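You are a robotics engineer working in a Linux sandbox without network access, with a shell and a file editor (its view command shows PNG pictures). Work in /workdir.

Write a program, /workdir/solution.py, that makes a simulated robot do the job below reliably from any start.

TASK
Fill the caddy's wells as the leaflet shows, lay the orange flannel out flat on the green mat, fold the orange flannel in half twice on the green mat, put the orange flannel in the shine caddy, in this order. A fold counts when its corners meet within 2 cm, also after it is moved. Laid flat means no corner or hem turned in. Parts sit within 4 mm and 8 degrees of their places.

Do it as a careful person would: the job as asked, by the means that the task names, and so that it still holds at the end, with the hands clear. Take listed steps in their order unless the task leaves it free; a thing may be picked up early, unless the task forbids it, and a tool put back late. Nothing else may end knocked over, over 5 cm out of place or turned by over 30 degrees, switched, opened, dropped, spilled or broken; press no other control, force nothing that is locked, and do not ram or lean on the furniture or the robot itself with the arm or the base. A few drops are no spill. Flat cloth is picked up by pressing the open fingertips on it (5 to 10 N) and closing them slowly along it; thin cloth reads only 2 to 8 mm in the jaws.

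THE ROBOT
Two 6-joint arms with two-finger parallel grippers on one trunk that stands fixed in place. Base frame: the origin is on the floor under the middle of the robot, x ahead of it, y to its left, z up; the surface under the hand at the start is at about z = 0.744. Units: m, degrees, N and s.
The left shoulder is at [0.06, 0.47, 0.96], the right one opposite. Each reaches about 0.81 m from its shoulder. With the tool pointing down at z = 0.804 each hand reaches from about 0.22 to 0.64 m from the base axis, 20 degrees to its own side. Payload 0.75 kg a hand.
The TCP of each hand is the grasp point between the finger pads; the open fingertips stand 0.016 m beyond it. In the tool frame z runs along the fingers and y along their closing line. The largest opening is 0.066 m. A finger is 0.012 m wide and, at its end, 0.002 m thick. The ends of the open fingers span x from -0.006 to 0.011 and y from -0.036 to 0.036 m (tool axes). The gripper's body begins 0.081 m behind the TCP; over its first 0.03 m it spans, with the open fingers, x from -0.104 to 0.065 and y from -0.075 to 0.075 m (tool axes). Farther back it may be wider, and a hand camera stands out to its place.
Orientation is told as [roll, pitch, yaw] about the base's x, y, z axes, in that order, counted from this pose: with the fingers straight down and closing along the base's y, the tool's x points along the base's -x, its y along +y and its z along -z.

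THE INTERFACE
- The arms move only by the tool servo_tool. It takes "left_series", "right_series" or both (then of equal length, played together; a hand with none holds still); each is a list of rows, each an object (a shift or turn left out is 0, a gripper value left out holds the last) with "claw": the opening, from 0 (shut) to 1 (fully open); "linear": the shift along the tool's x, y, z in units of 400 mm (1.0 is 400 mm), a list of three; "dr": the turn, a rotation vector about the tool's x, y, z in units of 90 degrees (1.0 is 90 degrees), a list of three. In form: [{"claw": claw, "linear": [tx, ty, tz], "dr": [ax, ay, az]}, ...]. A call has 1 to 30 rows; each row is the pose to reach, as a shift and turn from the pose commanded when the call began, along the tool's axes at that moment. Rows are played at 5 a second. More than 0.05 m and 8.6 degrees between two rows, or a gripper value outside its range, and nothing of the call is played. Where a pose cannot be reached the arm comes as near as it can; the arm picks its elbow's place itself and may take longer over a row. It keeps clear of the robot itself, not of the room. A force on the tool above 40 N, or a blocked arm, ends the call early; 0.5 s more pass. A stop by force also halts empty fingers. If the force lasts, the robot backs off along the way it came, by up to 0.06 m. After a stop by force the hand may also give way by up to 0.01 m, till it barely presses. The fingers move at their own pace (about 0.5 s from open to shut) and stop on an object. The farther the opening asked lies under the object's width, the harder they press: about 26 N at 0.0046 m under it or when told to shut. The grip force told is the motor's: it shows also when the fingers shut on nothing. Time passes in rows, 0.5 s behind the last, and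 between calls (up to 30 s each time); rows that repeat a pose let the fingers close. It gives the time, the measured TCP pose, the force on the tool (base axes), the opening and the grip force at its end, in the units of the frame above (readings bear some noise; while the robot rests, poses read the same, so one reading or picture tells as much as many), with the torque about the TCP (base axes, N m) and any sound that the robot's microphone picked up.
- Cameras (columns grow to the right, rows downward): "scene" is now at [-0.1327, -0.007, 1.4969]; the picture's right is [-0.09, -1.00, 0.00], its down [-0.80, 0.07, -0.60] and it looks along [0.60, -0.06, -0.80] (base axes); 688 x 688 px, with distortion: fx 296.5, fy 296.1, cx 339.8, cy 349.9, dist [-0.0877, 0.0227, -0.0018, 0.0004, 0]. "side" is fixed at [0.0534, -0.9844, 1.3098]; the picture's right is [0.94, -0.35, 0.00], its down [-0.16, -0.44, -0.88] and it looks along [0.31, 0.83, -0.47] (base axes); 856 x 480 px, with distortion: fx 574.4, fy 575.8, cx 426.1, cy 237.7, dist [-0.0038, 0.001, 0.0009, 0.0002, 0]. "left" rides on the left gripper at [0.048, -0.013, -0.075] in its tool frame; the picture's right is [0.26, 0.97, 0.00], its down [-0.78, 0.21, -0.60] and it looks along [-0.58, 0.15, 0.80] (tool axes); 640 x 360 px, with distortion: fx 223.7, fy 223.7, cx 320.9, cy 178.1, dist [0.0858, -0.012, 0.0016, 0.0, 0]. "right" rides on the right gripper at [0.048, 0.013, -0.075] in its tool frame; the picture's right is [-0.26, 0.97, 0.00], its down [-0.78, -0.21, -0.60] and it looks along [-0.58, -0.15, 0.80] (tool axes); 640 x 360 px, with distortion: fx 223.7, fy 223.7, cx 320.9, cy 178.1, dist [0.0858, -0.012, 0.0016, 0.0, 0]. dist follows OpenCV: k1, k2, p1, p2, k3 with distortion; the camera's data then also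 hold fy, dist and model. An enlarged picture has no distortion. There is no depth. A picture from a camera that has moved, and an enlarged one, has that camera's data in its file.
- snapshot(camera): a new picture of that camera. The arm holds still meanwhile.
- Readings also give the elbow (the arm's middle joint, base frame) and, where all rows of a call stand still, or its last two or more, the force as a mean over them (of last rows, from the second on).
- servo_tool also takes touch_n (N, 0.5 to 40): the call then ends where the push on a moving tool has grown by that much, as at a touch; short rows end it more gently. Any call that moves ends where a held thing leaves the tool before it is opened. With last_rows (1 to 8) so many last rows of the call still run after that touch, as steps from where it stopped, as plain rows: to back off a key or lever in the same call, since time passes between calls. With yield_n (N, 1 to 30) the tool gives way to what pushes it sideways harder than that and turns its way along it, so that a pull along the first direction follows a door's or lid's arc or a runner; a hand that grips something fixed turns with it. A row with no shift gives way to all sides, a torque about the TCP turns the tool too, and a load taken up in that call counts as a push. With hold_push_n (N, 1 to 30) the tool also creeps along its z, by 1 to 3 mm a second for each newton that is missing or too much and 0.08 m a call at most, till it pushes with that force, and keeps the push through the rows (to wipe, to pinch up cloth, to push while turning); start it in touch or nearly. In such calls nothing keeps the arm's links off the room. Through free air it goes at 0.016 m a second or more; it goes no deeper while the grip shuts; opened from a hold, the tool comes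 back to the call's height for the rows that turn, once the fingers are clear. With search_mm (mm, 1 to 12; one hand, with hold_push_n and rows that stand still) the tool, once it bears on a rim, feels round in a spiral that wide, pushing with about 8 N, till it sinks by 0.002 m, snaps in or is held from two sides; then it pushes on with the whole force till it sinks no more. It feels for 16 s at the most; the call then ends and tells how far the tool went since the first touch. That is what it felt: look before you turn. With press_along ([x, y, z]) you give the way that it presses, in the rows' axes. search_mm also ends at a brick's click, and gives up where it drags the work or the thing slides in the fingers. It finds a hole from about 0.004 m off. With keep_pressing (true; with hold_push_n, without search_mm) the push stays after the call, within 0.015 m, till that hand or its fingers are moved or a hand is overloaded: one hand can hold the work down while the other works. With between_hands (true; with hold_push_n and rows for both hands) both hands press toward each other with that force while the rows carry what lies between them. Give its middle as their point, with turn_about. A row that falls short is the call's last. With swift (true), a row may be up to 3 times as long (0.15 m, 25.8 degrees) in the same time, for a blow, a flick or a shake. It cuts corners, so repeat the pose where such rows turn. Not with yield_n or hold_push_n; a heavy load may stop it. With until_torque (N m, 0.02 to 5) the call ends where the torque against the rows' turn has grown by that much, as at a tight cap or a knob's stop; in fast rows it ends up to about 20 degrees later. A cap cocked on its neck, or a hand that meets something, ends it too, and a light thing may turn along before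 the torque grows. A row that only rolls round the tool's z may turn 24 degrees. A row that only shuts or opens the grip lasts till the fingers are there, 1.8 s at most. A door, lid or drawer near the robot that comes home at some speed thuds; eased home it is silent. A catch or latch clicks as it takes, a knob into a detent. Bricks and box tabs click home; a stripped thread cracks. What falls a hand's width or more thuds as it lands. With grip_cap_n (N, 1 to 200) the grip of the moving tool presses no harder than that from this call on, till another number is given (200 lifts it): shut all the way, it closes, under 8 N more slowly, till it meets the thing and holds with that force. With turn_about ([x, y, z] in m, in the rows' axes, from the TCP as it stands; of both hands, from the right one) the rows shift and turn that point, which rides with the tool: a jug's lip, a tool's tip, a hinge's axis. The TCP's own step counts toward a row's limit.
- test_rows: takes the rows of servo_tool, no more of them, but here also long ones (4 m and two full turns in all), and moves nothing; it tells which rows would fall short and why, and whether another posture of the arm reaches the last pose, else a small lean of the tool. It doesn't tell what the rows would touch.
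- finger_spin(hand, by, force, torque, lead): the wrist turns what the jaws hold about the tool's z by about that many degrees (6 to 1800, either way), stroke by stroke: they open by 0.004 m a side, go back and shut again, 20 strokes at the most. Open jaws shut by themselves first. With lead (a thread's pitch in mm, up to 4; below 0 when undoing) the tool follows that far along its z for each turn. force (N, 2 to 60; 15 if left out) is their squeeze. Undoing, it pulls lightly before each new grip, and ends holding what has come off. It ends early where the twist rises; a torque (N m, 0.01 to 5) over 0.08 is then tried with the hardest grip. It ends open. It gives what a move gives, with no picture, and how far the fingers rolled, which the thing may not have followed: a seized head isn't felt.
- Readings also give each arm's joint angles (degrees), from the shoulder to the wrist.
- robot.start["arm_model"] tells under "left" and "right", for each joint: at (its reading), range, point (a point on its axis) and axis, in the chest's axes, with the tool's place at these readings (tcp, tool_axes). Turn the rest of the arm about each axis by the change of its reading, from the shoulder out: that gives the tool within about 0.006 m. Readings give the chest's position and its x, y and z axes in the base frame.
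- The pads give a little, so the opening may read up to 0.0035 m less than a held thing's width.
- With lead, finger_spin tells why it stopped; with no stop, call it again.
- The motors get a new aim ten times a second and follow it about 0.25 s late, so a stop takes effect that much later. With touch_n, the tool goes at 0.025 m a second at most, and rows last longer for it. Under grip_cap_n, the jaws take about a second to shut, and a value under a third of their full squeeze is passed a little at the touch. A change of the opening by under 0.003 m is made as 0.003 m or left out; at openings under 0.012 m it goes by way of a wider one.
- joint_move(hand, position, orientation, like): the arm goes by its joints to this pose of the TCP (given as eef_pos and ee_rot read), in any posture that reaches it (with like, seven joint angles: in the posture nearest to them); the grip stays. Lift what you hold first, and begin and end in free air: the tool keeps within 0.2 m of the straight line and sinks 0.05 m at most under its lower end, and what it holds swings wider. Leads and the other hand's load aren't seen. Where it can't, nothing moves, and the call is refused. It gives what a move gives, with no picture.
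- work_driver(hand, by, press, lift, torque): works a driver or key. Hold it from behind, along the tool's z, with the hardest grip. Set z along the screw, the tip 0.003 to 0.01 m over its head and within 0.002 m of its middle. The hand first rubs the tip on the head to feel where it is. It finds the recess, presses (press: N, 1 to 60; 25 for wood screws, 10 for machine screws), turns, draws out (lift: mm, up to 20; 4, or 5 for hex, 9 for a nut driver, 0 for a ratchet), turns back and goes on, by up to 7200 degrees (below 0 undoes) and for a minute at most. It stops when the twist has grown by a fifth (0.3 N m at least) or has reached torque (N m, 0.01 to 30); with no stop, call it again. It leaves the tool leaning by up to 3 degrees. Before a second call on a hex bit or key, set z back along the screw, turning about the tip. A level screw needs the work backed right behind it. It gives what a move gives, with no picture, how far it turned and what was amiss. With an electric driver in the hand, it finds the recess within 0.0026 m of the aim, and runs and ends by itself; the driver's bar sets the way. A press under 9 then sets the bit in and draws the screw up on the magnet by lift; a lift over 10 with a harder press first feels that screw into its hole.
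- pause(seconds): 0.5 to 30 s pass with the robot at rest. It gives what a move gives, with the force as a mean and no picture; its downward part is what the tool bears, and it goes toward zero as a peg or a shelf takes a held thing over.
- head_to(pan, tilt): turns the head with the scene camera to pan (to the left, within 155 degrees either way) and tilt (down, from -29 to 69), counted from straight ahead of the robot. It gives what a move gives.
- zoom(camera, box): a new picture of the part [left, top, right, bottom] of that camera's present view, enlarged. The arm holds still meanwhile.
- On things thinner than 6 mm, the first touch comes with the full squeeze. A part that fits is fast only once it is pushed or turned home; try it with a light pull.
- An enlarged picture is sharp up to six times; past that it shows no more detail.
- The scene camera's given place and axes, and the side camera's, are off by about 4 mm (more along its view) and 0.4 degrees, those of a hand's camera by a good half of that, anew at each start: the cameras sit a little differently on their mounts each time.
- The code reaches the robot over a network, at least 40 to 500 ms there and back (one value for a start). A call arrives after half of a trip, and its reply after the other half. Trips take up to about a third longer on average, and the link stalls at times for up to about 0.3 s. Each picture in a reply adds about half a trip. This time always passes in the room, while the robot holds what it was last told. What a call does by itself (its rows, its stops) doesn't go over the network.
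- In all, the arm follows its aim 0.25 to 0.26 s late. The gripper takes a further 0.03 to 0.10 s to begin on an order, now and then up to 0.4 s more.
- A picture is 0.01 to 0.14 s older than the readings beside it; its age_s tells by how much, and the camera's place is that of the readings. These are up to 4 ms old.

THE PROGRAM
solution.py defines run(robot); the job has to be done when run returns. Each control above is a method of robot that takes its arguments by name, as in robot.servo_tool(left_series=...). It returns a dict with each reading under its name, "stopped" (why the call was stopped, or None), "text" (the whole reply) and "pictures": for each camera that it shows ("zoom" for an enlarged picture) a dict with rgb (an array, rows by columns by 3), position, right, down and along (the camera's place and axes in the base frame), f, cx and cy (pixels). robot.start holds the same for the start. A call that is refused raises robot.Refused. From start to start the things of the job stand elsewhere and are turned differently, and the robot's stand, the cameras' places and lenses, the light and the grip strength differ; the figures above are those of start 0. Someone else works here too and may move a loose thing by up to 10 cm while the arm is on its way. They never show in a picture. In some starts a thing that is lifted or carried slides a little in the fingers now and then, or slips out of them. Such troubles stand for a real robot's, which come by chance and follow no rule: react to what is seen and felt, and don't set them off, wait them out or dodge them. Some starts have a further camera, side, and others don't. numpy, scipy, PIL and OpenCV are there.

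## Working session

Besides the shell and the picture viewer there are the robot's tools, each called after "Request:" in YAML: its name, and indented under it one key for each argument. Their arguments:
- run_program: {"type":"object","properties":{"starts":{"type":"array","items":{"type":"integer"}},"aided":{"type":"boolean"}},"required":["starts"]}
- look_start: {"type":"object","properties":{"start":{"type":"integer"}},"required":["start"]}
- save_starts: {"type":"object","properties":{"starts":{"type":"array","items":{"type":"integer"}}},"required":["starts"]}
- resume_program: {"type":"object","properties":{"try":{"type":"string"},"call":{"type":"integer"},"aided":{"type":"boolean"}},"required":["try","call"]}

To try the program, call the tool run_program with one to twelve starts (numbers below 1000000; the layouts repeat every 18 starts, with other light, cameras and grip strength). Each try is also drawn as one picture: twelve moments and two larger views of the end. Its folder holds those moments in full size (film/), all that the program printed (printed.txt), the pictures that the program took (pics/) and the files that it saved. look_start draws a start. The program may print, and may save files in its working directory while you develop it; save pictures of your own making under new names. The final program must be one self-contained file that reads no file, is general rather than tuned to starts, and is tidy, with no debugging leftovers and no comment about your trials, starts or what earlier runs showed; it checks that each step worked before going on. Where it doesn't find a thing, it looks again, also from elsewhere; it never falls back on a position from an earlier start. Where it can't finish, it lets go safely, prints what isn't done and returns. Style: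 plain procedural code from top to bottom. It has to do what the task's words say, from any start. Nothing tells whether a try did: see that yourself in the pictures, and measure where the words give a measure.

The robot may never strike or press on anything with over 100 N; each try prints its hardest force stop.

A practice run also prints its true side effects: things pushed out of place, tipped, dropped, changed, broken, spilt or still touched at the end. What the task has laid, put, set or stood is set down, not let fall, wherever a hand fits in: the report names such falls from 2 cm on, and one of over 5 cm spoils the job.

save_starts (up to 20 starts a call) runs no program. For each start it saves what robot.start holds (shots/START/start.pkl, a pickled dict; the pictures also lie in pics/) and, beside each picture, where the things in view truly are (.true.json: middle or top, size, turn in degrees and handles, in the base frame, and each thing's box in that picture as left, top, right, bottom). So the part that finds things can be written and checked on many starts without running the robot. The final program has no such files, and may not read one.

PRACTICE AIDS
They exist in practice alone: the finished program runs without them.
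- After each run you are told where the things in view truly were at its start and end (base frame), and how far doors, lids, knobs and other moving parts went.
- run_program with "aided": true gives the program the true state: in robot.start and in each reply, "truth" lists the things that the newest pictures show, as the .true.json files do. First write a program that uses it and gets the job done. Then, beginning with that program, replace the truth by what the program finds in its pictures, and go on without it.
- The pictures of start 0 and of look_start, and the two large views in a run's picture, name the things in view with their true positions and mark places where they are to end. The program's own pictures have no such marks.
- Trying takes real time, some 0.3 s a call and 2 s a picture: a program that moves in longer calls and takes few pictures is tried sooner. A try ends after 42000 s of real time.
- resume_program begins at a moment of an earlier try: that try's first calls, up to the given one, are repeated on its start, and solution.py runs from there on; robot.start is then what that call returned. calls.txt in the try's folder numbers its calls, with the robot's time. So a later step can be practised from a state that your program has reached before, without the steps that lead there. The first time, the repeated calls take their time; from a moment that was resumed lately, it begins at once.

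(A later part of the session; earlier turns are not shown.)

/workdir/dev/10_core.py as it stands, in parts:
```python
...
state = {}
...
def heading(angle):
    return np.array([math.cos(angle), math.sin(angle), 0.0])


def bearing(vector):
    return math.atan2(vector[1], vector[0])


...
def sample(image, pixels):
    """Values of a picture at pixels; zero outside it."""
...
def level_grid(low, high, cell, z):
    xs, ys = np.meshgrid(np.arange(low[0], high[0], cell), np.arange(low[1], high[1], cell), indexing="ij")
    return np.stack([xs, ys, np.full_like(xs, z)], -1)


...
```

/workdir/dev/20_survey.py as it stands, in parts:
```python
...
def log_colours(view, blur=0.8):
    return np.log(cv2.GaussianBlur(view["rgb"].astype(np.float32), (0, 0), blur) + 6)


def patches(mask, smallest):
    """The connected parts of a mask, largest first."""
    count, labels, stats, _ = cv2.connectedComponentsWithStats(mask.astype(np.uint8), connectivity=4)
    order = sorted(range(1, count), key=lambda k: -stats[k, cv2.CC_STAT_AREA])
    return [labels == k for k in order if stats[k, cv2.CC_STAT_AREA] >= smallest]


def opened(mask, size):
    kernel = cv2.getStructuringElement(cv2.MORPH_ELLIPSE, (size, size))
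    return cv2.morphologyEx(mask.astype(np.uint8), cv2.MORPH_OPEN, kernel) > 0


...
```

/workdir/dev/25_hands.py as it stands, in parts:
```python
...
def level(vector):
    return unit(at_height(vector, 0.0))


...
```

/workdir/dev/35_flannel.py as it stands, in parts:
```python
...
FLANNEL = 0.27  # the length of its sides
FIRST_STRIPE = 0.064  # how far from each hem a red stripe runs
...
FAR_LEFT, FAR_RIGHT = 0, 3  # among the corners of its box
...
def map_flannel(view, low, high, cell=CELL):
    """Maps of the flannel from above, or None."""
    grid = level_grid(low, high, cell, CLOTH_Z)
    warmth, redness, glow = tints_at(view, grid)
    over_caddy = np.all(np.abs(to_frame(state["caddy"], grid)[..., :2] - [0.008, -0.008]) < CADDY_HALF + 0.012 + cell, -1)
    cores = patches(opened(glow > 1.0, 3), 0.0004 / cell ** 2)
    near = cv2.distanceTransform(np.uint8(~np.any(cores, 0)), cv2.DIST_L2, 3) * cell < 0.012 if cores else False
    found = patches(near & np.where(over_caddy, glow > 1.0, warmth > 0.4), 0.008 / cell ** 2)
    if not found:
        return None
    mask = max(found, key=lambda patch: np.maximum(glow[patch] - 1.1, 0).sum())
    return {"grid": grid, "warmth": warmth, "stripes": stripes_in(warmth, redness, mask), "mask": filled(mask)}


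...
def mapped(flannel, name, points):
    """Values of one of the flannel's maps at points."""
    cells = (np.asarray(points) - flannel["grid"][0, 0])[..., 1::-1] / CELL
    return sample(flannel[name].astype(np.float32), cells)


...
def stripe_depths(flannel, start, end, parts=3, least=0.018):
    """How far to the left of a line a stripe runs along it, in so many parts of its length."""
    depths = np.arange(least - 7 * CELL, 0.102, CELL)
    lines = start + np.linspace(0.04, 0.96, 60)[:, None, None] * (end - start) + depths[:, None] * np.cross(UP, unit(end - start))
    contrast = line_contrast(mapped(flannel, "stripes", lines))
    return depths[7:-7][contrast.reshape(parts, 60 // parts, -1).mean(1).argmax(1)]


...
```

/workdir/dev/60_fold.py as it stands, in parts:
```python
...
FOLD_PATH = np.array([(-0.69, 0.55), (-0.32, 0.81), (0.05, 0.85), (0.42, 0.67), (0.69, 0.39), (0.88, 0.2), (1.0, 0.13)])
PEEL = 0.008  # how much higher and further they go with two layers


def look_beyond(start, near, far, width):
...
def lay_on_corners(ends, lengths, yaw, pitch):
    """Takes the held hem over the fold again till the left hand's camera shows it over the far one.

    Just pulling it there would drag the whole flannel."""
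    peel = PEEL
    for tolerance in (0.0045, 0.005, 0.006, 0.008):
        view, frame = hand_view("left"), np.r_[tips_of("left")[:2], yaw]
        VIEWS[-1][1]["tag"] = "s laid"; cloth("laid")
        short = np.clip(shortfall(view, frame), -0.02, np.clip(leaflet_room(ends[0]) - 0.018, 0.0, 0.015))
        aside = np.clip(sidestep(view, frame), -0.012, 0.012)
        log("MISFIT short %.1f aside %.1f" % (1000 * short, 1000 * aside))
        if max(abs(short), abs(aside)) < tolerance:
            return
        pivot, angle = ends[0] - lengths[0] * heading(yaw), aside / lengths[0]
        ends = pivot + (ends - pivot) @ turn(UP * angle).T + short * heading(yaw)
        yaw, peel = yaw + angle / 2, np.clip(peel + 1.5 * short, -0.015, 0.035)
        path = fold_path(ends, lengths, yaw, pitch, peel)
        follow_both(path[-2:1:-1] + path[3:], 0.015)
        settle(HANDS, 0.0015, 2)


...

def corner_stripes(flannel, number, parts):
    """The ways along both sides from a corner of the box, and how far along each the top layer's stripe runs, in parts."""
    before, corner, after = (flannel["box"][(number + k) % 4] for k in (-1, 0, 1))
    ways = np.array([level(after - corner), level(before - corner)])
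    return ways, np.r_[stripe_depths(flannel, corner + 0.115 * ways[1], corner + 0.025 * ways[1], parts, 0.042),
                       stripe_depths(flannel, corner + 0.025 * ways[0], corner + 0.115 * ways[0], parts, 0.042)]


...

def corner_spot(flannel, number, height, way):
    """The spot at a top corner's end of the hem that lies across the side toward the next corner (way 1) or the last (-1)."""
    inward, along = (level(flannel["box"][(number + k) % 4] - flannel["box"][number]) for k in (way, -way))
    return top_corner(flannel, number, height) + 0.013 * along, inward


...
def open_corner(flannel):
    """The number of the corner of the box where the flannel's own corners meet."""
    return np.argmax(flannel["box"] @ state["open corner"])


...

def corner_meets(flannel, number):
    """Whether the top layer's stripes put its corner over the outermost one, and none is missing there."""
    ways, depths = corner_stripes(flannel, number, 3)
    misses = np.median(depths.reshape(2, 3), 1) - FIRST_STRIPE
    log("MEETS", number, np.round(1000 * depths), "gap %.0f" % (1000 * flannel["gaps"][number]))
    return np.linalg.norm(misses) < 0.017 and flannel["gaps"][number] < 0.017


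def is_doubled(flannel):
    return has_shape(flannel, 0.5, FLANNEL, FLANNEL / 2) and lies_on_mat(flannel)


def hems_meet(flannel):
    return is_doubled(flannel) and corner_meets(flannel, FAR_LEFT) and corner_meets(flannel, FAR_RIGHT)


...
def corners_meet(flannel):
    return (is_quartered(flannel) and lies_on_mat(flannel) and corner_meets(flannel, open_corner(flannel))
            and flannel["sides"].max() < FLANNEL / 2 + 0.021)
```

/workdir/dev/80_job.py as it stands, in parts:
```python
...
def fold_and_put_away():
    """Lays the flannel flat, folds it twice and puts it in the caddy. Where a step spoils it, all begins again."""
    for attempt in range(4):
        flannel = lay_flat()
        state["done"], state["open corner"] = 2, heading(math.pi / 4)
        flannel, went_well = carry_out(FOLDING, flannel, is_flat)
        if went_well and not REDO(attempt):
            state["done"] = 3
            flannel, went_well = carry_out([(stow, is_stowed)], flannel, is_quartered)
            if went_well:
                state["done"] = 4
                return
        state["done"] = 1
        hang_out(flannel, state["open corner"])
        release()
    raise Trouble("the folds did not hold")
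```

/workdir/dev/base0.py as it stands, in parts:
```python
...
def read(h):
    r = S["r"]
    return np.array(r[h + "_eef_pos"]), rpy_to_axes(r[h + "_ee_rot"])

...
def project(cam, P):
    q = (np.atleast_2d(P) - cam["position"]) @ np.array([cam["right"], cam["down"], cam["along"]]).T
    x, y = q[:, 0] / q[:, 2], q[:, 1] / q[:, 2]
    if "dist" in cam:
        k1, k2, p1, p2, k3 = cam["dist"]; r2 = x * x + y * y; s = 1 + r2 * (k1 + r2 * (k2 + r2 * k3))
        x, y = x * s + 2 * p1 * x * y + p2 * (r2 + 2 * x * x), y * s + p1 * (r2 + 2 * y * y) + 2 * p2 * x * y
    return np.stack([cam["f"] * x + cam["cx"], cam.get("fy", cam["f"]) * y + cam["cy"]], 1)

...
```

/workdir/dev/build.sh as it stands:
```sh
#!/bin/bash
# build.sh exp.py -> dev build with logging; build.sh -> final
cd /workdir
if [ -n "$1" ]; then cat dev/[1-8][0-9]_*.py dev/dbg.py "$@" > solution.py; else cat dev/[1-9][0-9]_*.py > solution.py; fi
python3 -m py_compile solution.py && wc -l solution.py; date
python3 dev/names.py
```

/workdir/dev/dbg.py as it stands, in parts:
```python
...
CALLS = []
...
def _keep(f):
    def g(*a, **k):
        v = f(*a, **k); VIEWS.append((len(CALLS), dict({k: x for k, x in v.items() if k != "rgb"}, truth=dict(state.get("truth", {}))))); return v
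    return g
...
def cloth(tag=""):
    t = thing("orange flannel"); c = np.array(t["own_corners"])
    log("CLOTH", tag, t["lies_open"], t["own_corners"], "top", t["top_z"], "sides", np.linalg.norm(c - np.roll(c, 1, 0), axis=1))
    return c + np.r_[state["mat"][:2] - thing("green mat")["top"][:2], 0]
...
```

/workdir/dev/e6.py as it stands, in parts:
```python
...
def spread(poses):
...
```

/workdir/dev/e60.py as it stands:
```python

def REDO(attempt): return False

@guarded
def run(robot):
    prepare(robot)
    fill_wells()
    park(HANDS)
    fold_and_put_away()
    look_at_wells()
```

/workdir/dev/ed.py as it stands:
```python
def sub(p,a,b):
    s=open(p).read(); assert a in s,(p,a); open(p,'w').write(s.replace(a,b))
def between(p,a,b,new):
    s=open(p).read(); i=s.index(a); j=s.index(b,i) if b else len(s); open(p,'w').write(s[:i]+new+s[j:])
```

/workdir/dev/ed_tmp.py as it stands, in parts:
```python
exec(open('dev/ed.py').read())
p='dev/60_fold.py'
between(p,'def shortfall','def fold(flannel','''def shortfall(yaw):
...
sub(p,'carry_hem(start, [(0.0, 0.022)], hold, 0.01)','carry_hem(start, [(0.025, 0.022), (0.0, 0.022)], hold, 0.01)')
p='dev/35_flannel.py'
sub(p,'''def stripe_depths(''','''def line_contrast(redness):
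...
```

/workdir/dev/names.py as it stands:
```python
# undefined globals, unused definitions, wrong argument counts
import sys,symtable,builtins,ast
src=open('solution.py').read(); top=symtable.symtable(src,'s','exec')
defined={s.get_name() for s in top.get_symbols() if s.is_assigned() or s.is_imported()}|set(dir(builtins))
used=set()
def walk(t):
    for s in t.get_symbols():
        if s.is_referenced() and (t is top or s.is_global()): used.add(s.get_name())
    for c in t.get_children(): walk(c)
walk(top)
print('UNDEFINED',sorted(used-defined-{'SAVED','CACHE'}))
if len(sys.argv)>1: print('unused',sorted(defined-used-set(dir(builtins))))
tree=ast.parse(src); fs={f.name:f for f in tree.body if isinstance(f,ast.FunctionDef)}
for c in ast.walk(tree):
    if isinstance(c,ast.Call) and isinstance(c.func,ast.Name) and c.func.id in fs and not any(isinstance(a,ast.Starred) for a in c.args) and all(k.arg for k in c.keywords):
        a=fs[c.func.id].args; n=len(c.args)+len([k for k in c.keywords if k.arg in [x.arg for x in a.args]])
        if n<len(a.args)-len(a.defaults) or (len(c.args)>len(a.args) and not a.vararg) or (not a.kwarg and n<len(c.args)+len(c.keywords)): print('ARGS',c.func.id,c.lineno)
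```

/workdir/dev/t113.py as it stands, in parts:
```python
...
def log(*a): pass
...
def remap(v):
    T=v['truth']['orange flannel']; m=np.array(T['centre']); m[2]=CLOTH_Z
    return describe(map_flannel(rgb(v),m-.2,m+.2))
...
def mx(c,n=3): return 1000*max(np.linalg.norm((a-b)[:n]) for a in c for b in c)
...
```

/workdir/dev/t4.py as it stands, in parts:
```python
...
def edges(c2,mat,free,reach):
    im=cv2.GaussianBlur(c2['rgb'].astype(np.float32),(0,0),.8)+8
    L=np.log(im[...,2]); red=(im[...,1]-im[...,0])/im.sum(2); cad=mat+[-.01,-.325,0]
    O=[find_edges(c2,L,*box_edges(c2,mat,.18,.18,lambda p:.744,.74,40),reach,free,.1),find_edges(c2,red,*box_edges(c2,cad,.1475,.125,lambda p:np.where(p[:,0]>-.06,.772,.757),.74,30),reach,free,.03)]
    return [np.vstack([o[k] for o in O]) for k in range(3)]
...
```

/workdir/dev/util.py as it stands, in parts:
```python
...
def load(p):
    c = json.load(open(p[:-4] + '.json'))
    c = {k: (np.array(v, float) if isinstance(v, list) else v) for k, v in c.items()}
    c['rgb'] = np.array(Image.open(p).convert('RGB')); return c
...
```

```bash
cd /workdir && cat > /tmp/p.py <<'E'
exec(open('dev/ed.py').read())
p='dev/60_fold.py'
between(p,'def corner_stripes(','def corner_spot(','''def corner_ways(flannel, number):
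    """The ways along both sides from a corner of the box."""
    return np.array([level(flannel["box"][(number + k) % 4] - flannel["box"][number]) for k in (1, -1)])


def stripe_misses(flannel, number, parts):
    """How much too far from a corner of the box the top layer's stripes run, along each side, in so many parts."""
    corner, ways = flannel["box"][number], corner_ways(flannel, number)
    return np.array([stripe_depths(flannel, corner + 0.115 * ways[1], corner + 0.025 * ways[1], parts, 0.042),
                     stripe_depths(flannel, corner + 0.025 * ways[0], corner + 0.115 * ways[0], parts, 0.042)]) - FIRST_STRIPE


def top_corner(flannel, number, height):
    """Where a corner of the top layer belongs, at a height over the mat, as its stripes tell."""
    point = flannel["box"][number] + (stripe_misses(flannel, number, 1)[:, 0] + 0.004) @ corner_ways(flannel, number)
    return point + height * (state["lens"]["position"] - point) / (state["lens"]["position"] - point)[2]


''')
sub(p,'''    inward, along = (level(flannel["box"][(number + k) % 4] - flannel["box"][number]) for k in (way, -way))
''','''    inward, along = corner_ways(flannel, number)[::way]
''')
between(p,'def corner_meets(','def is_doubled(','''def shade_slopes(flannel, number, low, high):
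    """A fine grid of places so far along both sides from a corner of the box, and how steeply the shade changes along each."""
    points = flannel["box"][number] + level_grid(low, high, FINE_CELL, 0.0)[..., :2] @ corner_ways(flannel, number)
    shade = sample(log_colours(flannel["view"], 0.5)[..., :2].mean(-1), project(flannel["view"], points))
    return points, np.abs(np.gradient(cv2.GaussianBlur(shade, (0, 0), 1.0)))


def corner_spread(flannel, number):
    """How far apart the layers' corners show at a corner of the box. The top layer is the smooth patch within all edges."""
    points, slopes = shade_slopes(flannel, number, (-0.016, -0.016), (0.05, 0.05))
    slopes, ways, inner = np.hypot(*slopes), corner_ways(flannel, number), np.s_[100:, 100:]
    smooth = (slopes < 2.5 * np.median(slopes[inner])) & (mapped(flannel, "mask", points) > 0.5)
    top = max(patches(opened(smooth, 9), 50), key=lambda patch: patch[inner].sum(), default=None)
    if top is None:
        return FLANNEL
    tips = np.array([places[np.argmin(places @ (heading(math.radians(angle))[:2] @ ways))] for places, angles in
                     ((points[top], [45]), (flannel["outline"], [20, 45, 70])) for angle in angles])
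    return np.linalg.norm(tips[:, None] - tips, axis=2).max()


def has_flap(flannel):
    """Whether an edge runs slantwise over the top of the twice folded flannel."""
    slopes = shade_slopes(flannel, FAR_LEFT, (0.022, 0.022), flannel["sides"][1::-1] - 0.022)[1]
    return np.sum(slopes.min(0) > 0.02) * FINE_CELL ** 2 > 0.00015


def corner_meets(flannel, number, spread):
    """Whether the top layer's stripes put its corner over the outermost one, and the corners show within this spread."""
    misses = np.median(stripe_misses(flannel, number, 3), 1)
    log("MEETS", number, np.round(1000 * misses), "gap %.0f spread %.1f" % (1000 * flannel["gaps"][number], 1000 * corner_spread(flannel, number)))
    return (max(np.linalg.norm(misses), flannel["gaps"][number]) < 0.017 + state["leeway"]
            and corner_spread(flannel, number) < spread + state["leeway"])


''')
sub(p,'''    return is_doubled(flannel) and corner_meets(flannel, FAR_LEFT) and corner_meets(flannel, FAR_RIGHT)''','''    """The left corner is left raised, and so it shows farther off than it is."""
    return is_doubled(flannel) and corner_meets(flannel, FAR_LEFT, 0.035) and corner_meets(flannel, FAR_RIGHT, 0.018)''')
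sub(p,'''and corner_meets(flannel, open_corner(flannel))
            and flannel["sides"].max() < FLANNEL / 2 + 0.021)''','''and corner_meets(flannel, open_corner(flannel), 0.016)
            and flannel["sides"].max() < FLANNEL / 2 + 0.021 and not has_flap(flannel))''')
sub(p,'''PEEL = 0.008  # how much higher and further they go with two layers
''','''PEEL = 0.008  # how much higher and further they go with two layers
FINE_CELL = 0.0004
''')
sub('dev/70_stow.py','corner_meets(flannel, open_corner(flannel))','corner_meets(flannel, open_corner(flannel), 0.023)')
sub('dev/70_stow.py','''    cloth("laid")
''','''    cloth("laid")
    state["open corner"] = heading(math.pi / 2)
''')
sub('dev/35_flannel.py','return {"grid": grid, "warmth"','return {"view": view, "grid": grid, "warmth"')
p='dev/80_job.py'
sub(p,'for attempt in range(4):','for attempt in range(7):')
sub(p,'state["done"], state["open corner"] = 2, heading(math.pi / 4)','state["done"], state["open corner"], state["leeway"] = 2, heading(math.pi / 4), 0.0006 * attempt')
sub(p,'[(stow, is_stowed)], flannel, is_quartered)','[(stow, is_stowed)], flannel, corners_meet)')
sub('dev/dbg.py','VIEWS.append((len(CALLS), dict({k: x for k, x in v.items() if k != "rgb"}','VIEWS.append((len(CALLS), dict({k: x for k, x in v.items() if k != "rgb"}')
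E
python3 /tmp/p.py; cat > dev/t125.py <<'E'
exec(open('dev/t113.py').read())
data=pickle.load(open('dev/packets.pkl','rb'))
A={}
for e in data:
    if e['run'][:3]>=sys.argv[1]: A.setdefault((e['run'],e['attempt']),{})[e['tag']]=e
for key,d in A.items():
    s='%-9s'%('%s.%d'%key)
    for t in ('crimp_strip','crimp_packet','stow'):
        if t in d:
            e=d[t]; state.update(e['st']); g=remap(e['view']); c=e['c'] if t!='crimp_strip' else e['c'][:2]; k=np.linalg.norm(g['box']-np.median(c,0),axis=1).argmin()
            s+=' | %3.0f xy %3.0f m %2.0f'%(mx(c),mx(c,2),1000*corner_spread(g,k))
            if t=='stow': s+=' dir %.0f miss %.0f gap %.0f'%(math.degrees(bearing(g['box'][k]-g['middle'])),1000*np.linalg.norm(np.median(stripe_misses(g,k,3),1)),1000*g['gaps'][k])
    print(s)
E
python3 dev/t125.py 111
```

```text
111/14.0  |   7 xy   7 m  8 |  16 xy  16 m 15 |  18 xy  16 m 13 dir 96 miss 9 gap 5
111/26.0  |   7 xy   6 m  2 |  17 xy  17 m 14 |  13 xy  13 m 13 dir 87 miss 9 gap 1
111/31.0  |  12 xy  11 m 15 |  27 xy  27 m 31 |  32 xy  32 m 39 dir 91 miss 16 gap 18
111/35.0  |  10 xy   3 m  2 |  17 xy  13 m 10 |  17 xy  11 m 18 dir 105 miss 5 gap 8
111/7.0   |   7 xy   5 m  5 |  17 xy  17 m 17 |  15 xy  15 m 14 dir 96 miss 9 gap 6
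112/1.0   |   8 xy   3 m  2 |  13 xy   7 m 11 |  15 xy  11 m 11 dir 100 miss 5 gap 3
112/12.0  |   9 xy   8 m  2 |  18 xy  15 m 11 |  15 xy  10 m 19 dir 98 miss 3 gap 7
112/14.0  |  14 xy   4 m  3 |  21 xy  17 m 10 |  21 xy  15 m 11 dir 96 miss 9 gap 6
112/20.0  |   2 xy   2 m  6 |  23 xy  20 m 19 |  18 xy  17 m 20 dir 97 miss 11 gap 11
112/22.0  |   6 xy   3 m  2 |  16 xy   9 m  9 |  19 xy  10 m 16 dir 100 miss 2 gap 7
112/24.0  |   8 xy   7 m  8 |  12 xy  11 m  9 |  10 xy   9 m  6 dir 91 miss 7 gap 5
112/3.0   |  10 xy   3 m  5 |  15 xy  11 m 13 |  16 xy  11 m 11 dir 96 miss 9 gap 7
112/31.0  |  11 xy   7 m  5 |  22 xy  16 m 26 |  20 xy  16 m 21 dir 94 miss 6 gap 3
112/35.0  |  10 xy  10 m 21 |  18 xy  17 m 18 |  23 xy  20 m 18 dir 97 miss 9 gap 10
112/5.0   |   4 xy   4 m  4 |   7 xy   7 m  8 |   6 xy   5 m  6 dir 95 miss 6 gap 4
112/7.0   |  10 xy   2 m  3 |  16 xy  15 m 16 |  17 xy  16 m 20 dir 92 miss 10 gap 13
112/9.0   |   9 xy   3 m  2 |  14 xy   9 m 13 |  14 xy  12 m 21 dir 99 miss 7 gap 12
119/1.0   |  11 xy   4 m  2 | 185 xy 185 m  8
119/1.1   |   8 xy   5 m  3 |  21 xy  21 m 19 |  24 xy  24 m 25 dir 97 miss 13 gap 5
119/12.0  |   6 xy   5 m  2 |   9 xy   7 m 10
119/12.1  |  10 xy   7 m  6 |  21 xy  20 m 25 |  17 xy  17 m 24 dir 105 miss 6 gap 11
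119/16.0  |   7 xy   7 m  8 |  11 xy  11 m  9
119/16.1  |   2 xy   2 m  3 |   9 xy   9 m 10 |  10 xy   9 m  7 dir 111 miss 4 gap 5
119/20.0  |  10 xy   4 m  5 |  16 xy  12 m 15
119/20.1  |  11 xy   8 m  4 |  14 xy   8 m  9 |  14 xy   4 m 11 dir 101 miss 4 gap 1
119/26.0  |   7 xy   6 m  6 |  11 xy  11 m  6
119/26.1  |   8 xy   3 m  2 |  23 xy  21 m 21 |  25 xy  24 m 22 dir 94 miss 8 gap 13
119/3.0   |  11 xy   8 m  3 |  23 xy  21 m 25
119/3.1   |   2 xy   1 m  2 |  30 xy  30 m 23 |  24 xy  24 m 23 dir 90 miss 17 gap 15
119/35.0  |  18 xy  18 m 20 |  27 xy  25 m 13
119/35.1  |  25 xy  25 m 27 |  33 xy  33 m 18 |  30 xy  29 m 19 dir 85 miss 11 gap 9
119/5.0   |   9 xy   9 m  2 |  16 xy  14 m 10
119/5.1   |   9 xy   5 m  7 |  14 xy   9 m 15 |  17 xy  14 m 22 dir 93 miss 12 gap 9
119/7.0   |  14 xy  11 m 14
119/7.1  
119/7.2   |   9 xy   7 m  3 |  23 xy  20 m 24 |  26 xy  16 m 20 dir 98 miss 6 gap 9
119/9.0   |  10 xy   9 m  3 |  17 xy  16 m 21
119/9.1   |  12 xy  12 m  3 |  16 xy  14 m 15 |  13 xy  12 m 27 dir 86 miss 12 gap 12
```

```bash
cd /workdir && dev/build.sh dev/_cache.py dev/e60.py && python3 dev/names.py
```

```text
2782 solution.py
UNDEFINED []
UNDEFINED []
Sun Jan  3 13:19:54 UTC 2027
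```

Request:
run_program:
  starts: [36,37,38,39,40,41,42,43,44,45,46,47]
  aided: true

```text
start 36: the program ran to its end; ended at 2218 s after 1184 calls; force stops 0; side effects: none; picture: runs/121_start36/film.png
truly, at the start (base frame, m): wax tin middle [0.269, 0.388, 0.753], turned 8.0 degrees; dauber middle [0.312, 0.091, 0.779], turned -24.0 degrees; cream jar middle [0.444, 0.328, 0.764], turned 154.0 degrees; edge dye bottle middle [0.325, 0.207, 0.777], turned -17.0 degrees; orange flannel middle [0.436, 0.156, 0.757], its own corners [[0.471, 0.136, 0.741], [0.437, 0.058, 0.741], [0.481, 0.072, 0.742], [0.361, 0.2, 0.741]], 32% lying open; green mat top [0.395, -0.135, 0.744], turned -90.0 degrees; caddy top [0.425, -0.46, 0.746], turned -90.0 degrees; steel shank middle [0.33, 0.473, 0.76], turned 0.0 degrees; heel dowel middle [0.423, 0.475, 0.769], turned 0.0 degrees; heel dowel middle [0.468, 0.475, 0.769], turned 0.0 degrees
truly, at the end (base frame, m): wax tin middle [0.284, -0.386, 0.759], turned -73.0 degrees; dauber middle [0.284, -0.447, 0.785], turned -142.0 degrees; cream jar middle [0.288, -0.506, 0.77], turned -12.0 degrees; edge dye bottle middle [0.288, -0.562, 0.783], turned -161.0 degrees; orange flannel middle [0.426, -0.476, 0.751], its own corners [[0.396, -0.39, 0.747], [0.395, -0.39, 0.752], [0.402, -0.384, 0.752], [0.402, -0.389, 0.754]], 26% lying open; green mat top [0.395, -0.135, 0.744], turned -90.0 degrees; caddy top [0.429, -0.465, 0.746], turned -89.0 degrees; dark heel lift middle [0.294, 0.623, 0.761], turned 0.0 degrees; rubber top piece middle [0.294, 0.535, 0.762], turned 0.0 degrees; dark heel lift middle [0.394, 0.623, 0.761], turned 0.0 degrees; leather sole middle [0.395, 0.723, 0.768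], turned 0.0 degrees; cork filler middle [0.397, 0.536, 0.76], turned 0.0 degrees; parts board middle [0.395, 0.615, 0.756], turned -90.0 degrees; steel shank middle [0.33, 0.473, 0.76], turned 0.0 degrees; heel dowel middle [0.423, 0.475, 0.769], turned 0.0 degrees; pale heel lift middle [0.494, 0.623, 0.761], turned 0.0 degrees

start 37: the program ran to its end; ended at 1056 s after 634 calls; force stops 0; side effects: none; picture: runs/121_start37/film.png
truly, at the start (base frame, m): wax tin middle [0.344, 0.299, 0.753], turned -88.0 degrees; dauber middle [0.312, 0.089, 0.779], turned -42.0 degrees; cream jar middle [0.4, 0.086, 0.764], turned -93.0 degrees; edge dye bottle middle [0.374, 0.156, 0.777], turned -101.0 degrees; orange flannel middle [0.636, 0.19, 0.753], its own corners [[0.668, 0.173, 0.741], [0.637, 0.086, 0.741], [0.622, 0.079, 0.749], [0.544, 0.26, 0.741]], 37% lying open; green mat top [0.495, -0.135, 0.744], turned -90.0 degrees; caddy top [0.525, -0.46, 0.746], turned -90.0 degrees; steel shank middle [0.43, 0.473, 0.76], turned 0.0 degrees; shine caddy middle [0.485, -0.46, 0.756], turned -90.0 degrees
truly, at the end (base frame, m): wax tin middle [0.381, -0.377, 0.759], turned -156.0 degrees; dauber middle [0.382, -0.44, 0.785], turned -166.0 degrees; cream jar middle [0.382, -0.498, 0.77], turned 142.0 degrees; edge dye bottle middle [0.381, -0.556, 0.783], turned 123.0 degrees; orange flannel middle [0.53, -0.461, 0.75], its own corners [[0.524, -0.373, 0.754], [0.522, -0.367, 0.755], [0.519, -0.366, 0.747], [0.519, -0.378, 0.756]], 26% lying open; green mat top [0.495, -0.135, 0.744], turned -90.0 degrees; caddy top [0.524, -0.46, 0.746], turned -90.0 degrees; dark heel lift middle [0.394, 0.623, 0.761], turned 0.0 degrees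; rubber top piece middle [0.394, 0.535, 0.762], turned 0.0 degrees; steel shank middle [0.43, 0.473, 0.76], turned 0.0 degrees; dark heel lift middle [0.494, 0.623, 0.761], turned 0.0 degrees; leather sole middle [0.495, 0.723, 0.768], turned 0.0 degrees; parts board middle [0.495, 0.615, 0.756], turned -90.0 degrees; cork filler middle [0.497, 0.536, 0.76], turned 0.0 degrees; shine caddy middle [0.484, -0.46, 0.756], turned -90.0 degrees; heel dowel middle [0.523, 0.475, 0.769], turned 0.0 degrees

start 38: the program ran to its end; ended at 844 s after 525 calls; force stops 0; side effects: none; picture: runs/121_start38/film.png
truly, at the start (base frame, m): wax tin middle [0.357, 0.349, 0.753], turned 146.0 degrees; dauber middle [0.269, 0.063, 0.779], turned -17.0 degrees; cream jar middle [0.381, 0.215, 0.764], turned -94.0 degrees; edge dye bottle middle [0.36, 0.147, 0.777], turned 86.0 degrees; orange flannel middle [0.531, 0.164, 0.755], its own corners [[0.561, 0.152, 0.741], [0.532, 0.056, 0.741], [0.546, 0.065, 0.743], [0.446, 0.223, 0.741]], 37% lying open; green mat top [0.445, -0.135, 0.744], turned -90.0 degrees; caddy top [0.475, -0.46, 0.746], turned -90.0 degrees; steel shank middle [0.38, 0.473, 0.76], turned 0.0 degrees; heel dowel middle [0.473, 0.475, 0.769], turned 0.0 degrees
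truly, at the end (base frame, m): wax tin middle [0.331, -0.378, 0.759], turned 61.0 degrees; dauber middle [0.332, -0.441, 0.785], turned -16.0 degrees; cream jar middle [0.332, -0.496, 0.77], turned 179.0 degrees; edge dye bottle middle [0.331, -0.556, 0.783], turned -55.0 degrees; orange flannel middle [0.477, -0.464, 0.75], its own corners [[0.475, -0.37, 0.756], [0.473, -0.369, 0.754], [0.469, -0.373, 0.752], [0.465, -0.377, 0.756]], 26% lying open; green mat top [0.445, -0.135, 0.744], turned -90.0 degrees; caddy top [0.475, -0.46, 0.746], turned -90.0 degrees; dark heel lift middle [0.344, 0.623, 0.761], turned 0.0 degrees; rubber top piece middle [0.344, 0.535, 0.762], turned 0.0 degrees; dark heel lift middle [0.444, 0.623, 0.761], turned 0.0 degrees; steel shank middle [0.38, 0.473, 0.76], turned 0.0 degrees; cork filler middle [0.447, 0.536, 0.76], turned 0.0 degrees; leather sole middle [0.445, 0.723, 0.768], turned 0.0 degrees; parts board middle [0.445, 0.615, 0.756], turned -90.0 degrees; heel dowel middle [0.473, 0.475, 0.769], turned 0.0 degrees; shine caddy middle [0.435, -0.46, 0.756], turned -90.0 degrees

start 39: the program ran to its end; ended at 857 s after 535 calls; force stops 0; side effects: none; picture: runs/121_start39/film.png
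truly, at the start (base frame, m): wax tin middle [0.38, 0.354, 0.753], turned -11.0 degrees; dauber middle [0.336, 0.139, 0.779], turned -23.0 degrees; cream jar middle [0.301, 0.279, 0.764], turned 109.0 degrees; edge dye bottle middle [0.296, 0.374, 0.777], turned -120.0 degrees; orange flannel middle [0.579, 0.285, 0.755], its own corners [[0.612, 0.268, 0.741], [0.58, 0.195, 0.741], [0.61, 0.187, 0.741], [0.486, 0.32, 0.741]], 35% lying open; green mat top [0.445, -0.085, 0.744], turned -90.0 degrees; caddy top [0.475, -0.41, 0.746], turned -90.0 degrees; heel dowel middle [0.472, 0.525, 0.769], turned 0.0 degrees; heel dowel middle [0.517, 0.525, 0.769], turned 0.0 degrees; steel shank middle [0.38, 0.523, 0.76], turned 0.0 degrees; cork filler middle [0.447, 0.586, 0.76], turned 0.0 degrees; toe plate middle [0.541, 0.585, 0.761], turned 0.0 degrees; rubber top piece middle [0.344, 0.585, 0.762], turned 0.0 degrees; dark heel lift middle [0.444, 0.673, 0.761], turned 0.0 degrees; parts board middle [0.445, 0.665, 0.756], turned -90.0 degrees; pale heel lift middle [0.544, 0.673, 0.761], turned 0.0 degrees
truly, at the end (base frame, m): wax tin middle [0.332, -0.326, 0.759], turned -82.0 degrees; dauber middle [0.332, -0.391, 0.785], turned -29.0 degrees; cream jar middle [0.332, -0.448, 0.77], turned -50.0 degrees; edge dye bottle middle [0.331, -0.504, 0.783], turned 78.0 degrees; orange flannel middle [0.477, -0.418, 0.751], its own corners [[0.453, -0.328, 0.757], [0.462, -0.328, 0.752], [0.459, -0.329, 0.748], [0.45, -0.331, 0.761]], 26% lying open; green mat top [0.445, -0.085, 0.744], turned -90.0 degrees; caddy top [0.475, -0.41, 0.746], turned -90.0 degrees; rubber top piece middle [0.344, 0.585, 0.762], turned 0.0 degrees; dark heel lift middle [0.344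, 0.673, 0.761], turned 0.0 degrees; steel shank middle [0.38, 0.523, 0.76], turned 0.0 degrees; cork filler middle [0.447, 0.586, 0.76], turned 0.0 degrees; dark heel lift middle [0.444, 0.673, 0.761], turned 0.0 degrees; parts board middle [0.445, 0.665, 0.756], turned -90.0 degrees; heel dowel middle [0.472, 0.525, 0.769], turned 0.0 degrees; leather sole middle [0.445, 0.773, 0.768], turned 0.0 degrees; heel dowel middle [0.517, 0.525, 0.769], turned 0.0 degrees

start 40: the program ran to its end; ended at 4402 s after 2452 calls; force stops 0; side effects: none; picture: runs/121_start40/film.png
truly, at the start (base frame, m): wax tin middle [0.343, 0.172, 0.753], turned 34.0 degrees; dauber middle [0.35, 0.304, 0.779], turned 171.0 degrees; cream jar middle [0.47, 0.357, 0.764], turned -118.0 degrees; edge dye bottle middle [0.453, 0.155, 0.777], turned -59.0 degrees; orange flannel middle [0.635, 0.192, 0.757], its own corners [[0.657, 0.172, 0.741], [0.649, 0.104, 0.758], [0.65, 0.091, 0.761], [0.579, 0.271, 0.741]], 29% lying open; green mat top [0.495, -0.135, 0.744], turned -90.0 degrees; caddy top [0.525, -0.46, 0.746], turned -90.0 degrees; steel shank middle [0.43, 0.473, 0.76], turned 0.0 degrees
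truly, at the end (base frame, m): wax tin middle [0.382, -0.379, 0.759], turned -17.0 degrees; dauber middle [0.382, -0.441, 0.785], turned 149.0 degrees; cream jar middle [0.381, -0.498, 0.77], turned 68.0 degrees; edge dye bottle middle [0.382, -0.556, 0.783], turned 158.0 degrees; orange flannel middle [0.522, -0.463, 0.751], its own corners [[0.504, -0.372, 0.75], [0.508, -0.379, 0.767], [0.518, -0.372, 0.755], [0.506, -0.375, 0.755]], 26% lying open; green mat top [0.495, -0.135, 0.744], turned -90.0 degrees; caddy top [0.524, -0.461, 0.746], turned -90.0 degrees; dark heel lift middle [0.394, 0.623, 0.761], turned 0.0 degrees; rubber top piece middle [0.394, 0.535, 0.762], turned 0.0 degrees; steel shank middle [0.43, 0.473, 0.76], turned 0.0 degrees; dark heel lift middle [0.494, 0.623, 0.761], turned 0.0 degrees; cork filler middle [0.497, 0.536, 0.76], turned 0.0 degrees; parts board middle [0.495, 0.615, 0.756], turned -90.0 degrees; leather sole middle [0.495, 0.723, 0.768], turned 0.0 degrees; shine caddy middle [0.484, -0.461, 0.756], turned -90.0 degrees; heel dowel middle [0.523, 0.475, 0.769], turned 0.0 degrees

start 41: the program ran to its end; ended at 790 s after 512 calls; force stops 0; side effects: none; picture: runs/121_start41/film.png
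truly, at the start (base frame, m): wax tin middle [0.352, 0.513, 0.753], turned 90.0 degrees; dauber middle [0.337, 0.302, 0.779], turned -141.0 degrees; cream jar middle [0.345, 0.402, 0.764], turned -33.0 degrees; edge dye bottle middle [0.435, 0.313, 0.777], turned 137.0 degrees; orange flannel middle [0.593, 0.403, 0.756], its own corners [[0.616, 0.38, 0.741], [0.583, 0.298, 0.741], [0.624, 0.305, 0.742], [0.514, 0.458, 0.741]], 32% lying open; green mat top [0.445, 0.065, 0.744], turned -90.0 degrees; caddy top [0.475, -0.26, 0.746], turned -90.0 degrees; shine caddy middle [0.435, -0.26, 0.756], turned -90.0 degrees; steel shank middle [0.38, 0.673, 0.76], turned 0.0 degrees; heel dowel middle [0.473, 0.675, 0.769], turned 0.0 degrees; heel dowel middle [0.518, 0.675, 0.769], turned 0.0 degrees; rubber top piece middle [0.344, 0.735, 0.762], turned 0.0 degrees; cork filler middle [0.447, 0.736, 0.76], turned 0.0 degrees
truly, at the end (base frame, m): wax tin middle [0.334, -0.178, 0.759], turned 7.0 degrees; dauber middle [0.332, -0.241, 0.785], turned -162.0 degrees; cream jar middle [0.331, -0.297, 0.77], turned -79.0 degrees; edge dye bottle middle [0.331, -0.355, 0.783], turned 120.0 degrees; orange flannel middle [0.479, -0.259, 0.75], its own corners [[0.471, -0.176, 0.762], [0.478, -0.172, 0.764], [0.475, -0.165, 0.754], [0.467, -0.165, 0.755]], 27% lying open; green mat top [0.445, 0.065, 0.744], turned -90.0 degrees; caddy top [0.475, -0.26, 0.746], turned -90.0 degrees; steel shank middle [0.38, 0.673, 0.76], turned 0.0 degrees; rubber top piece middle [0.344, 0.735, 0.762], turned 0.0 degrees; heel dowel middle [0.473, 0.675, 0.769], turned 0.0 degrees; cork filler middle [0.447, 0.736, 0.76], turned 0.0 degrees; dark heel lift middle [0.344, 0.823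, 0.761], turned 0.0 degrees; toe half middle [0.478, -0.698, 0.761], turned 0.0 degrees; heel dowel middle [0.518, 0.675, 0.769], turned 0.0 degrees; dark heel lift middle [0.444, 0.823, 0.761], turned 0.0 degrees; toe half middle [0.477, -0.782, 0.761], turned 0.0 degrees

start 42: the program ran to its end; ended at 910 s after 565 calls; force stops 0; side effects: none; picture: runs/121_start42/film.png
truly, at the start (base frame, m): wax tin middle [0.394, 0.424, 0.753], turned 115.0 degrees; dauber middle [0.274, 0.415, 0.779], turned 19.0 degrees; cream jar middle [0.302, 0.221, 0.764], turned 175.0 degrees; edge dye bottle middle [0.315, 0.492, 0.777], turned -34.0 degrees; orange flannel middle [0.558, 0.342, 0.756], its own corners [[0.584, 0.334, 0.741], [0.557, 0.244, 0.741], [0.604, 0.265, 0.744], [0.483, 0.371, 0.741]], 31% lying open; green mat top [0.445, -0.035, 0.744], turned -90.0 degrees; caddy top [0.475, -0.36, 0.746], turned -90.0 degrees; steel shank middle [0.38, 0.573, 0.76], turned 0.0 degrees; heel dowel middle [0.473, 0.575, 0.769], turned 0.0 degrees; heel dowel middle [0.518, 0.575, 0.769], turned 0.0 degrees; rubber top piece middle [0.344, 0.635, 0.762], turned 0.0 degrees; cork filler middle [0.447, 0.636, 0.76], turned 0.0 degrees; toe plate middle [0.541, 0.635, 0.761], turned 0.0 degrees; dark heel lift middle [0.344, 0.723, 0.761], turned 0.0 degrees; dark heel lift middle [0.444, 0.723, 0.761], turned 0.0 degrees; parts board middle [0.445, 0.715, 0.756], turned -90.0 degrees
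truly, at the end (base frame, m): wax tin middle [0.334, -0.278, 0.759], turned 34.0 degrees; dauber middle [0.334, -0.343, 0.785], turned -53.0 degrees; cream jar middle [0.332, -0.399, 0.77], turned 33.0 degrees; edge dye bottle middle [0.332, -0.457, 0.783], turned 130.0 degrees; orange flannel middle [0.471, -0.356, 0.75], its own corners [[0.456, -0.268, 0.759], [0.46, -0.266, 0.758], [0.456, -0.265, 0.749], [0.454, -0.273, 0.766]], 26% lying open; green mat top [0.445, -0.035, 0.744], turned -90.0 degrees; caddy top [0.476, -0.361, 0.746], turned -90.0 degrees; rubber top piece middle [0.344, 0.635, 0.762], turned 0.0 degrees; dark heel lift middle [0.344, 0.723, 0.761], turned 0.0 degrees; steel shank middle [0.38, 0.573, 0.76], turned 0.0 degrees; cork filler middle [0.447, 0.636, 0.76], turned 0.0 degrees; heel dowel middle [0.473, 0.575, 0.769], turned 0.0 degrees; dark heel lift middle [0.444, 0.723, 0.761], turned 0.0 degrees; parts board middle [0.445, 0.715, 0.756], turned -90.0 degrees; heel dowel middle [0.518, 0.575, 0.769], turned 0.0 degrees; leather sole middle [0.445, 0.823, 0.768], turned 0.0 degrees

start 43: the program ran to its end; ended at 461 s after 229 calls; force stops 0; side effects: none; picture: runs/121_start43/film.png
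truly, at the start (base frame, m): wax tin middle [0.327, 0.327, 0.753], turned 171.0 degrees; dauber middle [0.307, 0.157, 0.779], turned -72.0 degrees; cream jar middle [0.402, 0.125, 0.764], turned -127.0 degrees; edge dye bottle middle [0.305, 0.067, 0.777], turned -38.0 degrees; orange flannel middle [0.548, 0.2, 0.755], its own corners [[0.584, 0.195, 0.741], [0.605, 0.104, 0.741], [0.622, 0.14, 0.743], [0.471, 0.199, 0.741]], 32% lying open; green mat top [0.445, -0.135, 0.744], turned -90.0 degrees; caddy top [0.475, -0.46, 0.746], turned -90.0 degrees; steel shank middle [0.38, 0.473, 0.76], turned 0.0 degrees; heel dowel middle [0.473, 0.475, 0.769], turned 0.0 degrees
truly, at the end (base frame, m): wax tin middle [0.332, -0.376, 0.759], turned 95.0 degrees; dauber middle [0.329, 0.055, 0.755], turned -10.0 degrees; cream jar middle [0.402, 0.125, 0.764], turned -127.0 degrees; edge dye bottle middle [0.305, 0.067, 0.777], turned -38.0 degrees; orange flannel middle [0.548, 0.2, 0.755], its own corners [[0.584, 0.195, 0.741], [0.605, 0.104, 0.741], [0.622, 0.14, 0.743], [0.471, 0.199, 0.741]], 32% lying open; green mat top [0.445, -0.135, 0.744], turned -90.0 degrees; caddy top [0.475, -0.46, 0.746], turned -90.0 degrees; shine caddy middle [0.435, -0.46, 0.756], turned -90.0 degrees; dark heel lift middle [0.344, 0.623, 0.761], turned 0.0 degrees; rubber top piece middle [0.344, 0.535, 0.762], turned 0.0 degrees; dark heel lift middle [0.444, 0.623, 0.761], turned 0.0 degrees; steel shank middle [0.38, 0.473, 0.76], turned 0.0 degrees; leather sole middle [0.445, 0.723, 0.768], turned 0.0 degrees; cork filler middle [0.447, 0.536, 0.76], turned 0.0 degrees; parts board middle [0.445, 0.615, 0.756], turned -90.0 degrees; heel dowel middle [0.473, 0.475, 0.769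], turned 0.0 degrees
<run_path>.Trouble: the dauber was not found

start 44: the program ran to its end; ended at 1020 s after 625 calls; force stops 0; side effects: none; picture: runs/121_start44/film.png
truly, at the start (base frame, m): wax tin middle [0.316, 0.468, 0.753], turned -174.0 degrees; dauber middle [0.309, 0.185, 0.779], turned -164.0 degrees; cream jar middle [0.394, 0.195, 0.764], turned 44.0 degrees; edge dye bottle middle [0.406, 0.272, 0.777], turned 138.0 degrees; orange flannel middle [0.556, 0.331, 0.755], its own corners [[0.589, 0.317, 0.741], [0.557, 0.23, 0.743], [0.543, 0.22, 0.741], [0.475, 0.381, 0.741]], 39% lying open; green mat top [0.445, -0.035, 0.744], turned -90.0 degrees; caddy top [0.475, -0.36, 0.746], turned -90.0 degrees; steel shank middle [0.38, 0.573, 0.76], turned 0.0 degrees; heel dowel middle [0.472, 0.575, 0.769], turned 0.0 degrees; shine caddy middle [0.435, -0.36, 0.756], turned -90.0 degrees; heel dowel middle [0.517, 0.575, 0.769], turned 0.0 degrees; leaflet middle [0.739, -0.156, 0.873], turned -87.0 degrees; rubber top piece middle [0.344, 0.635, 0.762], turned 0.0 degrees
truly, at the end (base frame, m): wax tin middle [0.333, -0.276, 0.759], turned 94.0 degrees; dauber middle [0.331, -0.34, 0.785], turned -174.0 degrees; cream jar middle [0.332, -0.397, 0.77], turned -83.0 degrees; edge dye bottle middle [0.331, -0.456, 0.783], turned -30.0 degrees; orange flannel middle [0.462, -0.367, 0.75], its own corners [[0.417, -0.288, 0.762], [0.422, -0.282, 0.749], [0.429, -0.283, 0.75], [0.427, -0.285, 0.747]], 26% lying open; green mat top [0.445, -0.035, 0.744], turned -90.0 degrees; caddy top [0.475, -0.36, 0.746], turned -90.0 degrees; rubber top piece middle [0.344, 0.635, 0.762], turned 0.0 degrees; dark heel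 lift middle [0.344, 0.723, 0.761], turned 0.0 degrees; steel shank middle [0.38, 0.573, 0.76], turned 0.0 degrees; cork filler middle [0.447, 0.636, 0.76], turned 0.0 degrees; heel dowel middle [0.472, 0.575, 0.769], turned 0.0 degrees; dark heel lift middle [0.444, 0.723, 0.761], turned 0.0 degrees; parts board middle [0.445, 0.715, 0.756], turned -90.0 degrees; heel dowel middle [0.517, 0.575, 0.769], turned 0.0 degrees; leather sole middle [0.445, 0.823, 0.768], turned 0.0 degrees

start 45: the program ran to its end; ended at 4341 s after 2501 calls; force stops 0; side effects: none; picture: runs/121_start45/film.png
truly, at the start (base frame, m): wax tin middle [0.348, 0.399, 0.753], turned 103.0 degrees; dauber middle [0.3, 0.301, 0.779], turned 110.0 degrees; cream jar middle [0.374, 0.48, 0.764], turned -29.0 degrees; edge dye bottle middle [0.423, 0.316, 0.777], turned 65.0 degrees; orange flannel middle [0.589, 0.411, 0.756], its own corners [[0.614, 0.402, 0.741], [0.597, 0.319, 0.741], [0.643, 0.329, 0.742], [0.491, 0.436, 0.741]], 34% lying open; green mat top [0.445, 0.065, 0.744], turned -90.0 degrees; caddy top [0.475, -0.26, 0.746], turned -90.0 degrees; steel shank middle [0.38, 0.673, 0.76], turned 0.0 degrees; heel dowel middle [0.472, 0.675, 0.769], turned 0.0 degrees; heel dowel middle [0.517, 0.675, 0.769], turned 0.0 degrees; rubber top piece middle [0.344, 0.735, 0.762], turned 0.0 degrees; cork filler middle [0.447, 0.736, 0.76], turned 0.0 degrees; shine caddy middle [0.435, -0.26, 0.756], turned -90.0 degrees; toe plate middle [0.541, 0.735, 0.761], turned 0.0 degrees
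truly, at the end (base frame, m): wax tin middle [0.331, -0.176, 0.759], turned -9.0 degrees; dauber middle [0.331, -0.239, 0.785], turned 91.0 degrees; cream jar middle [0.33, -0.297, 0.77], turned -91.0 degrees; edge dye bottle middle [0.33, -0.356, 0.783], turned 48.0 degrees; orange flannel middle [0.474, -0.254, 0.751], its own corners [[0.474, -0.164, 0.761], [0.468, -0.17, 0.767], [0.464, -0.163, 0.754], [0.468, -0.162, 0.755]], 26% lying open; green mat top [0.445, 0.065, 0.744], turned -90.0 degrees; caddy top [0.474, -0.26, 0.746], turned -90.0 degrees; steel shank middle [0.38, 0.673, 0.76], turned 0.0 degrees; rubber top piece middle [0.344, 0.735, 0.762], turned 0.0 degrees; heel dowel middle [0.472, 0.675, 0.769], turned 0.0 degrees; cork filler middle [0.447, 0.736, 0.76], turned 0.0 degrees; dark heel lift middle [0.344, 0.823, 0.761], turned 0.0 degrees; toe half middle [0.478, -0.698, 0.761], turned 0.0 degrees; heel dowel middle [0.517, 0.675, 0.769], turned 0.0 degrees; toe half middle [0.478, -0.782, 0.761], turned 0.0 degrees; dark heel lift middle [0.444, 0.823, 0.761], turned 0.0 degrees

start 46: the program ran to its end; ended at 1258 s after 751 calls; force stops 0; side effects: none; picture: runs/121_start46/film.png
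truly, at the start (base frame, m): wax tin middle [0.362, 0.267, 0.753], turned 124.0 degrees; dauber middle [0.502, 0.32, 0.779], turned -89.0 degrees; cream jar middle [0.381, 0.115, 0.764], turned -20.0 degrees; edge dye bottle middle [0.475, 0.092, 0.777], turned 46.0 degrees; orange flannel middle [0.651, 0.185, 0.758], its own corners [[0.677, 0.177, 0.741], [0.64, 0.088, 0.741], [0.698, 0.104, 0.75], [0.555, 0.264, 0.742]], 30% lying open; green mat top [0.495, -0.135, 0.744], turned -90.0 degrees; caddy top [0.525, -0.46, 0.746], turned -90.0 degrees; shine caddy middle [0.485, -0.46, 0.756], turned -90.0 degrees; leaflet middle [0.784, -0.215, 0.873], turned -86.0 degrees
truly, at the end (base frame, m): wax tin middle [0.383, -0.378, 0.759], turned 92.0 degrees; dauber middle [0.383, -0.44, 0.785], turned -121.0 degrees; cream jar middle [0.382, -0.497, 0.77], turned -157.0 degrees; edge dye bottle middle [0.382, -0.554, 0.783], turned -98.0 degrees; orange flannel middle [0.531, -0.463, 0.751], its own corners [[0.527, -0.372, 0.747], [0.53, -0.373, 0.757], [0.524, -0.371, 0.758], [0.515, -0.373, 0.759]], 26% lying open; green mat top [0.495, -0.135, 0.744], turned -90.0 degrees; caddy top [0.525, -0.46, 0.746], turned -90.0 degrees; dark heel lift middle [0.394, 0.623, 0.761], turned 0.0 degrees; rubber top piece middle [0.394, 0.535, 0.762], turned 0.0 degrees; steel shank middle [0.43, 0.473, 0.76], turned 0.0 degrees; dark heel lift middle [0.494, 0.623, 0.761], turned 0.0 degrees; cork filler middle [0.497, 0.536, 0.76], turned 0.0 degrees; leather sole middle [0.495, 0.723, 0.768], turned 0.0 degrees; parts board middle [0.495, 0.615, 0.756], turned -90.0 degrees; shine caddy middle [0.485, -0.46, 0.756], turned -90.0 degrees; heel dowel middle [0.523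, 0.475, 0.769], turned 0.0 degrees

start 47: the program ran to its end; ended at 825 s after 530 calls; force stops 0; side effects: none; picture: runs/121_start47/film.png
truly, at the start (base frame, m): wax tin middle [0.306, 0.321, 0.753], turned -24.0 degrees; dauber middle [0.272, 0.21, 0.779], turned -115.0 degrees; cream jar middle [0.415, 0.285, 0.764], turned -65.0 degrees; edge dye bottle middle [0.326, 0.234, 0.777], turned -170.0 degrees; orange flannel middle [0.534, 0.423, 0.756], its own corners [[0.554, 0.404, 0.741], [0.521, 0.324, 0.761], [0.565, 0.345, 0.751], [0.458, 0.468, 0.741]], 29% lying open; green mat top [0.445, 0.015, 0.744], turned -90.0 degrees; caddy top [0.475, -0.31, 0.746], turned -90.0 degrees; shine caddy middle [0.435, -0.31, 0.756], turned -90.0 degrees; heel dowel middle [0.472, 0.625, 0.769], turned 0.0 degrees; heel dowel middle [0.517, 0.625, 0.769], turned 0.0 degrees; steel shank middle [0.38, 0.623, 0.76], turned 0.0 degrees; leaflet middle [0.736, -0.124, 0.873], turned -90.0 degrees
truly, at the end (base frame, m): wax tin middle [0.331, -0.228, 0.759], turned -71.0 degrees; dauber middle [0.332, -0.291, 0.785], turned -21.0 degrees; cream jar middle [0.331, -0.347, 0.77], turned -95.0 degrees; edge dye bottle middle [0.331, -0.406, 0.783], turned -166.0 degrees; orange flannel middle [0.469, -0.318, 0.751], its own corners [[0.453, -0.225, 0.75], [0.453, -0.226, 0.748], [0.463, -0.229, 0.749], [0.453, -0.227, 0.747]], 25% lying open; green mat top [0.445, 0.015, 0.744], turned -90.0 degrees; caddy top [0.475, -0.31, 0.746], turned -90.0 degrees; rubber top piece middle [0.344, 0.685, 0.762], turned 0.0 degrees; steel shank middle [0.38, 0.623, 0.76], turned 0.0 degrees; dark heel lift middle [0.344, 0.773, 0.761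], turned 0.0 degrees; cork filler middle [0.447, 0.686, 0.76], turned 0.0 degrees; heel dowel middle [0.472, 0.625, 0.769], turned 0.0 degrees; dark heel lift middle [0.444, 0.773, 0.761], turned 0.0 degrees; heel dowel middle [0.517, 0.625, 0.769], turned 0.0 degrees; parts board middle [0.445, 0.765, 0.756], turned -90.0 degrees; toe half middle [0.478, -0.748, 0.761], turned 0.0 degrees
```

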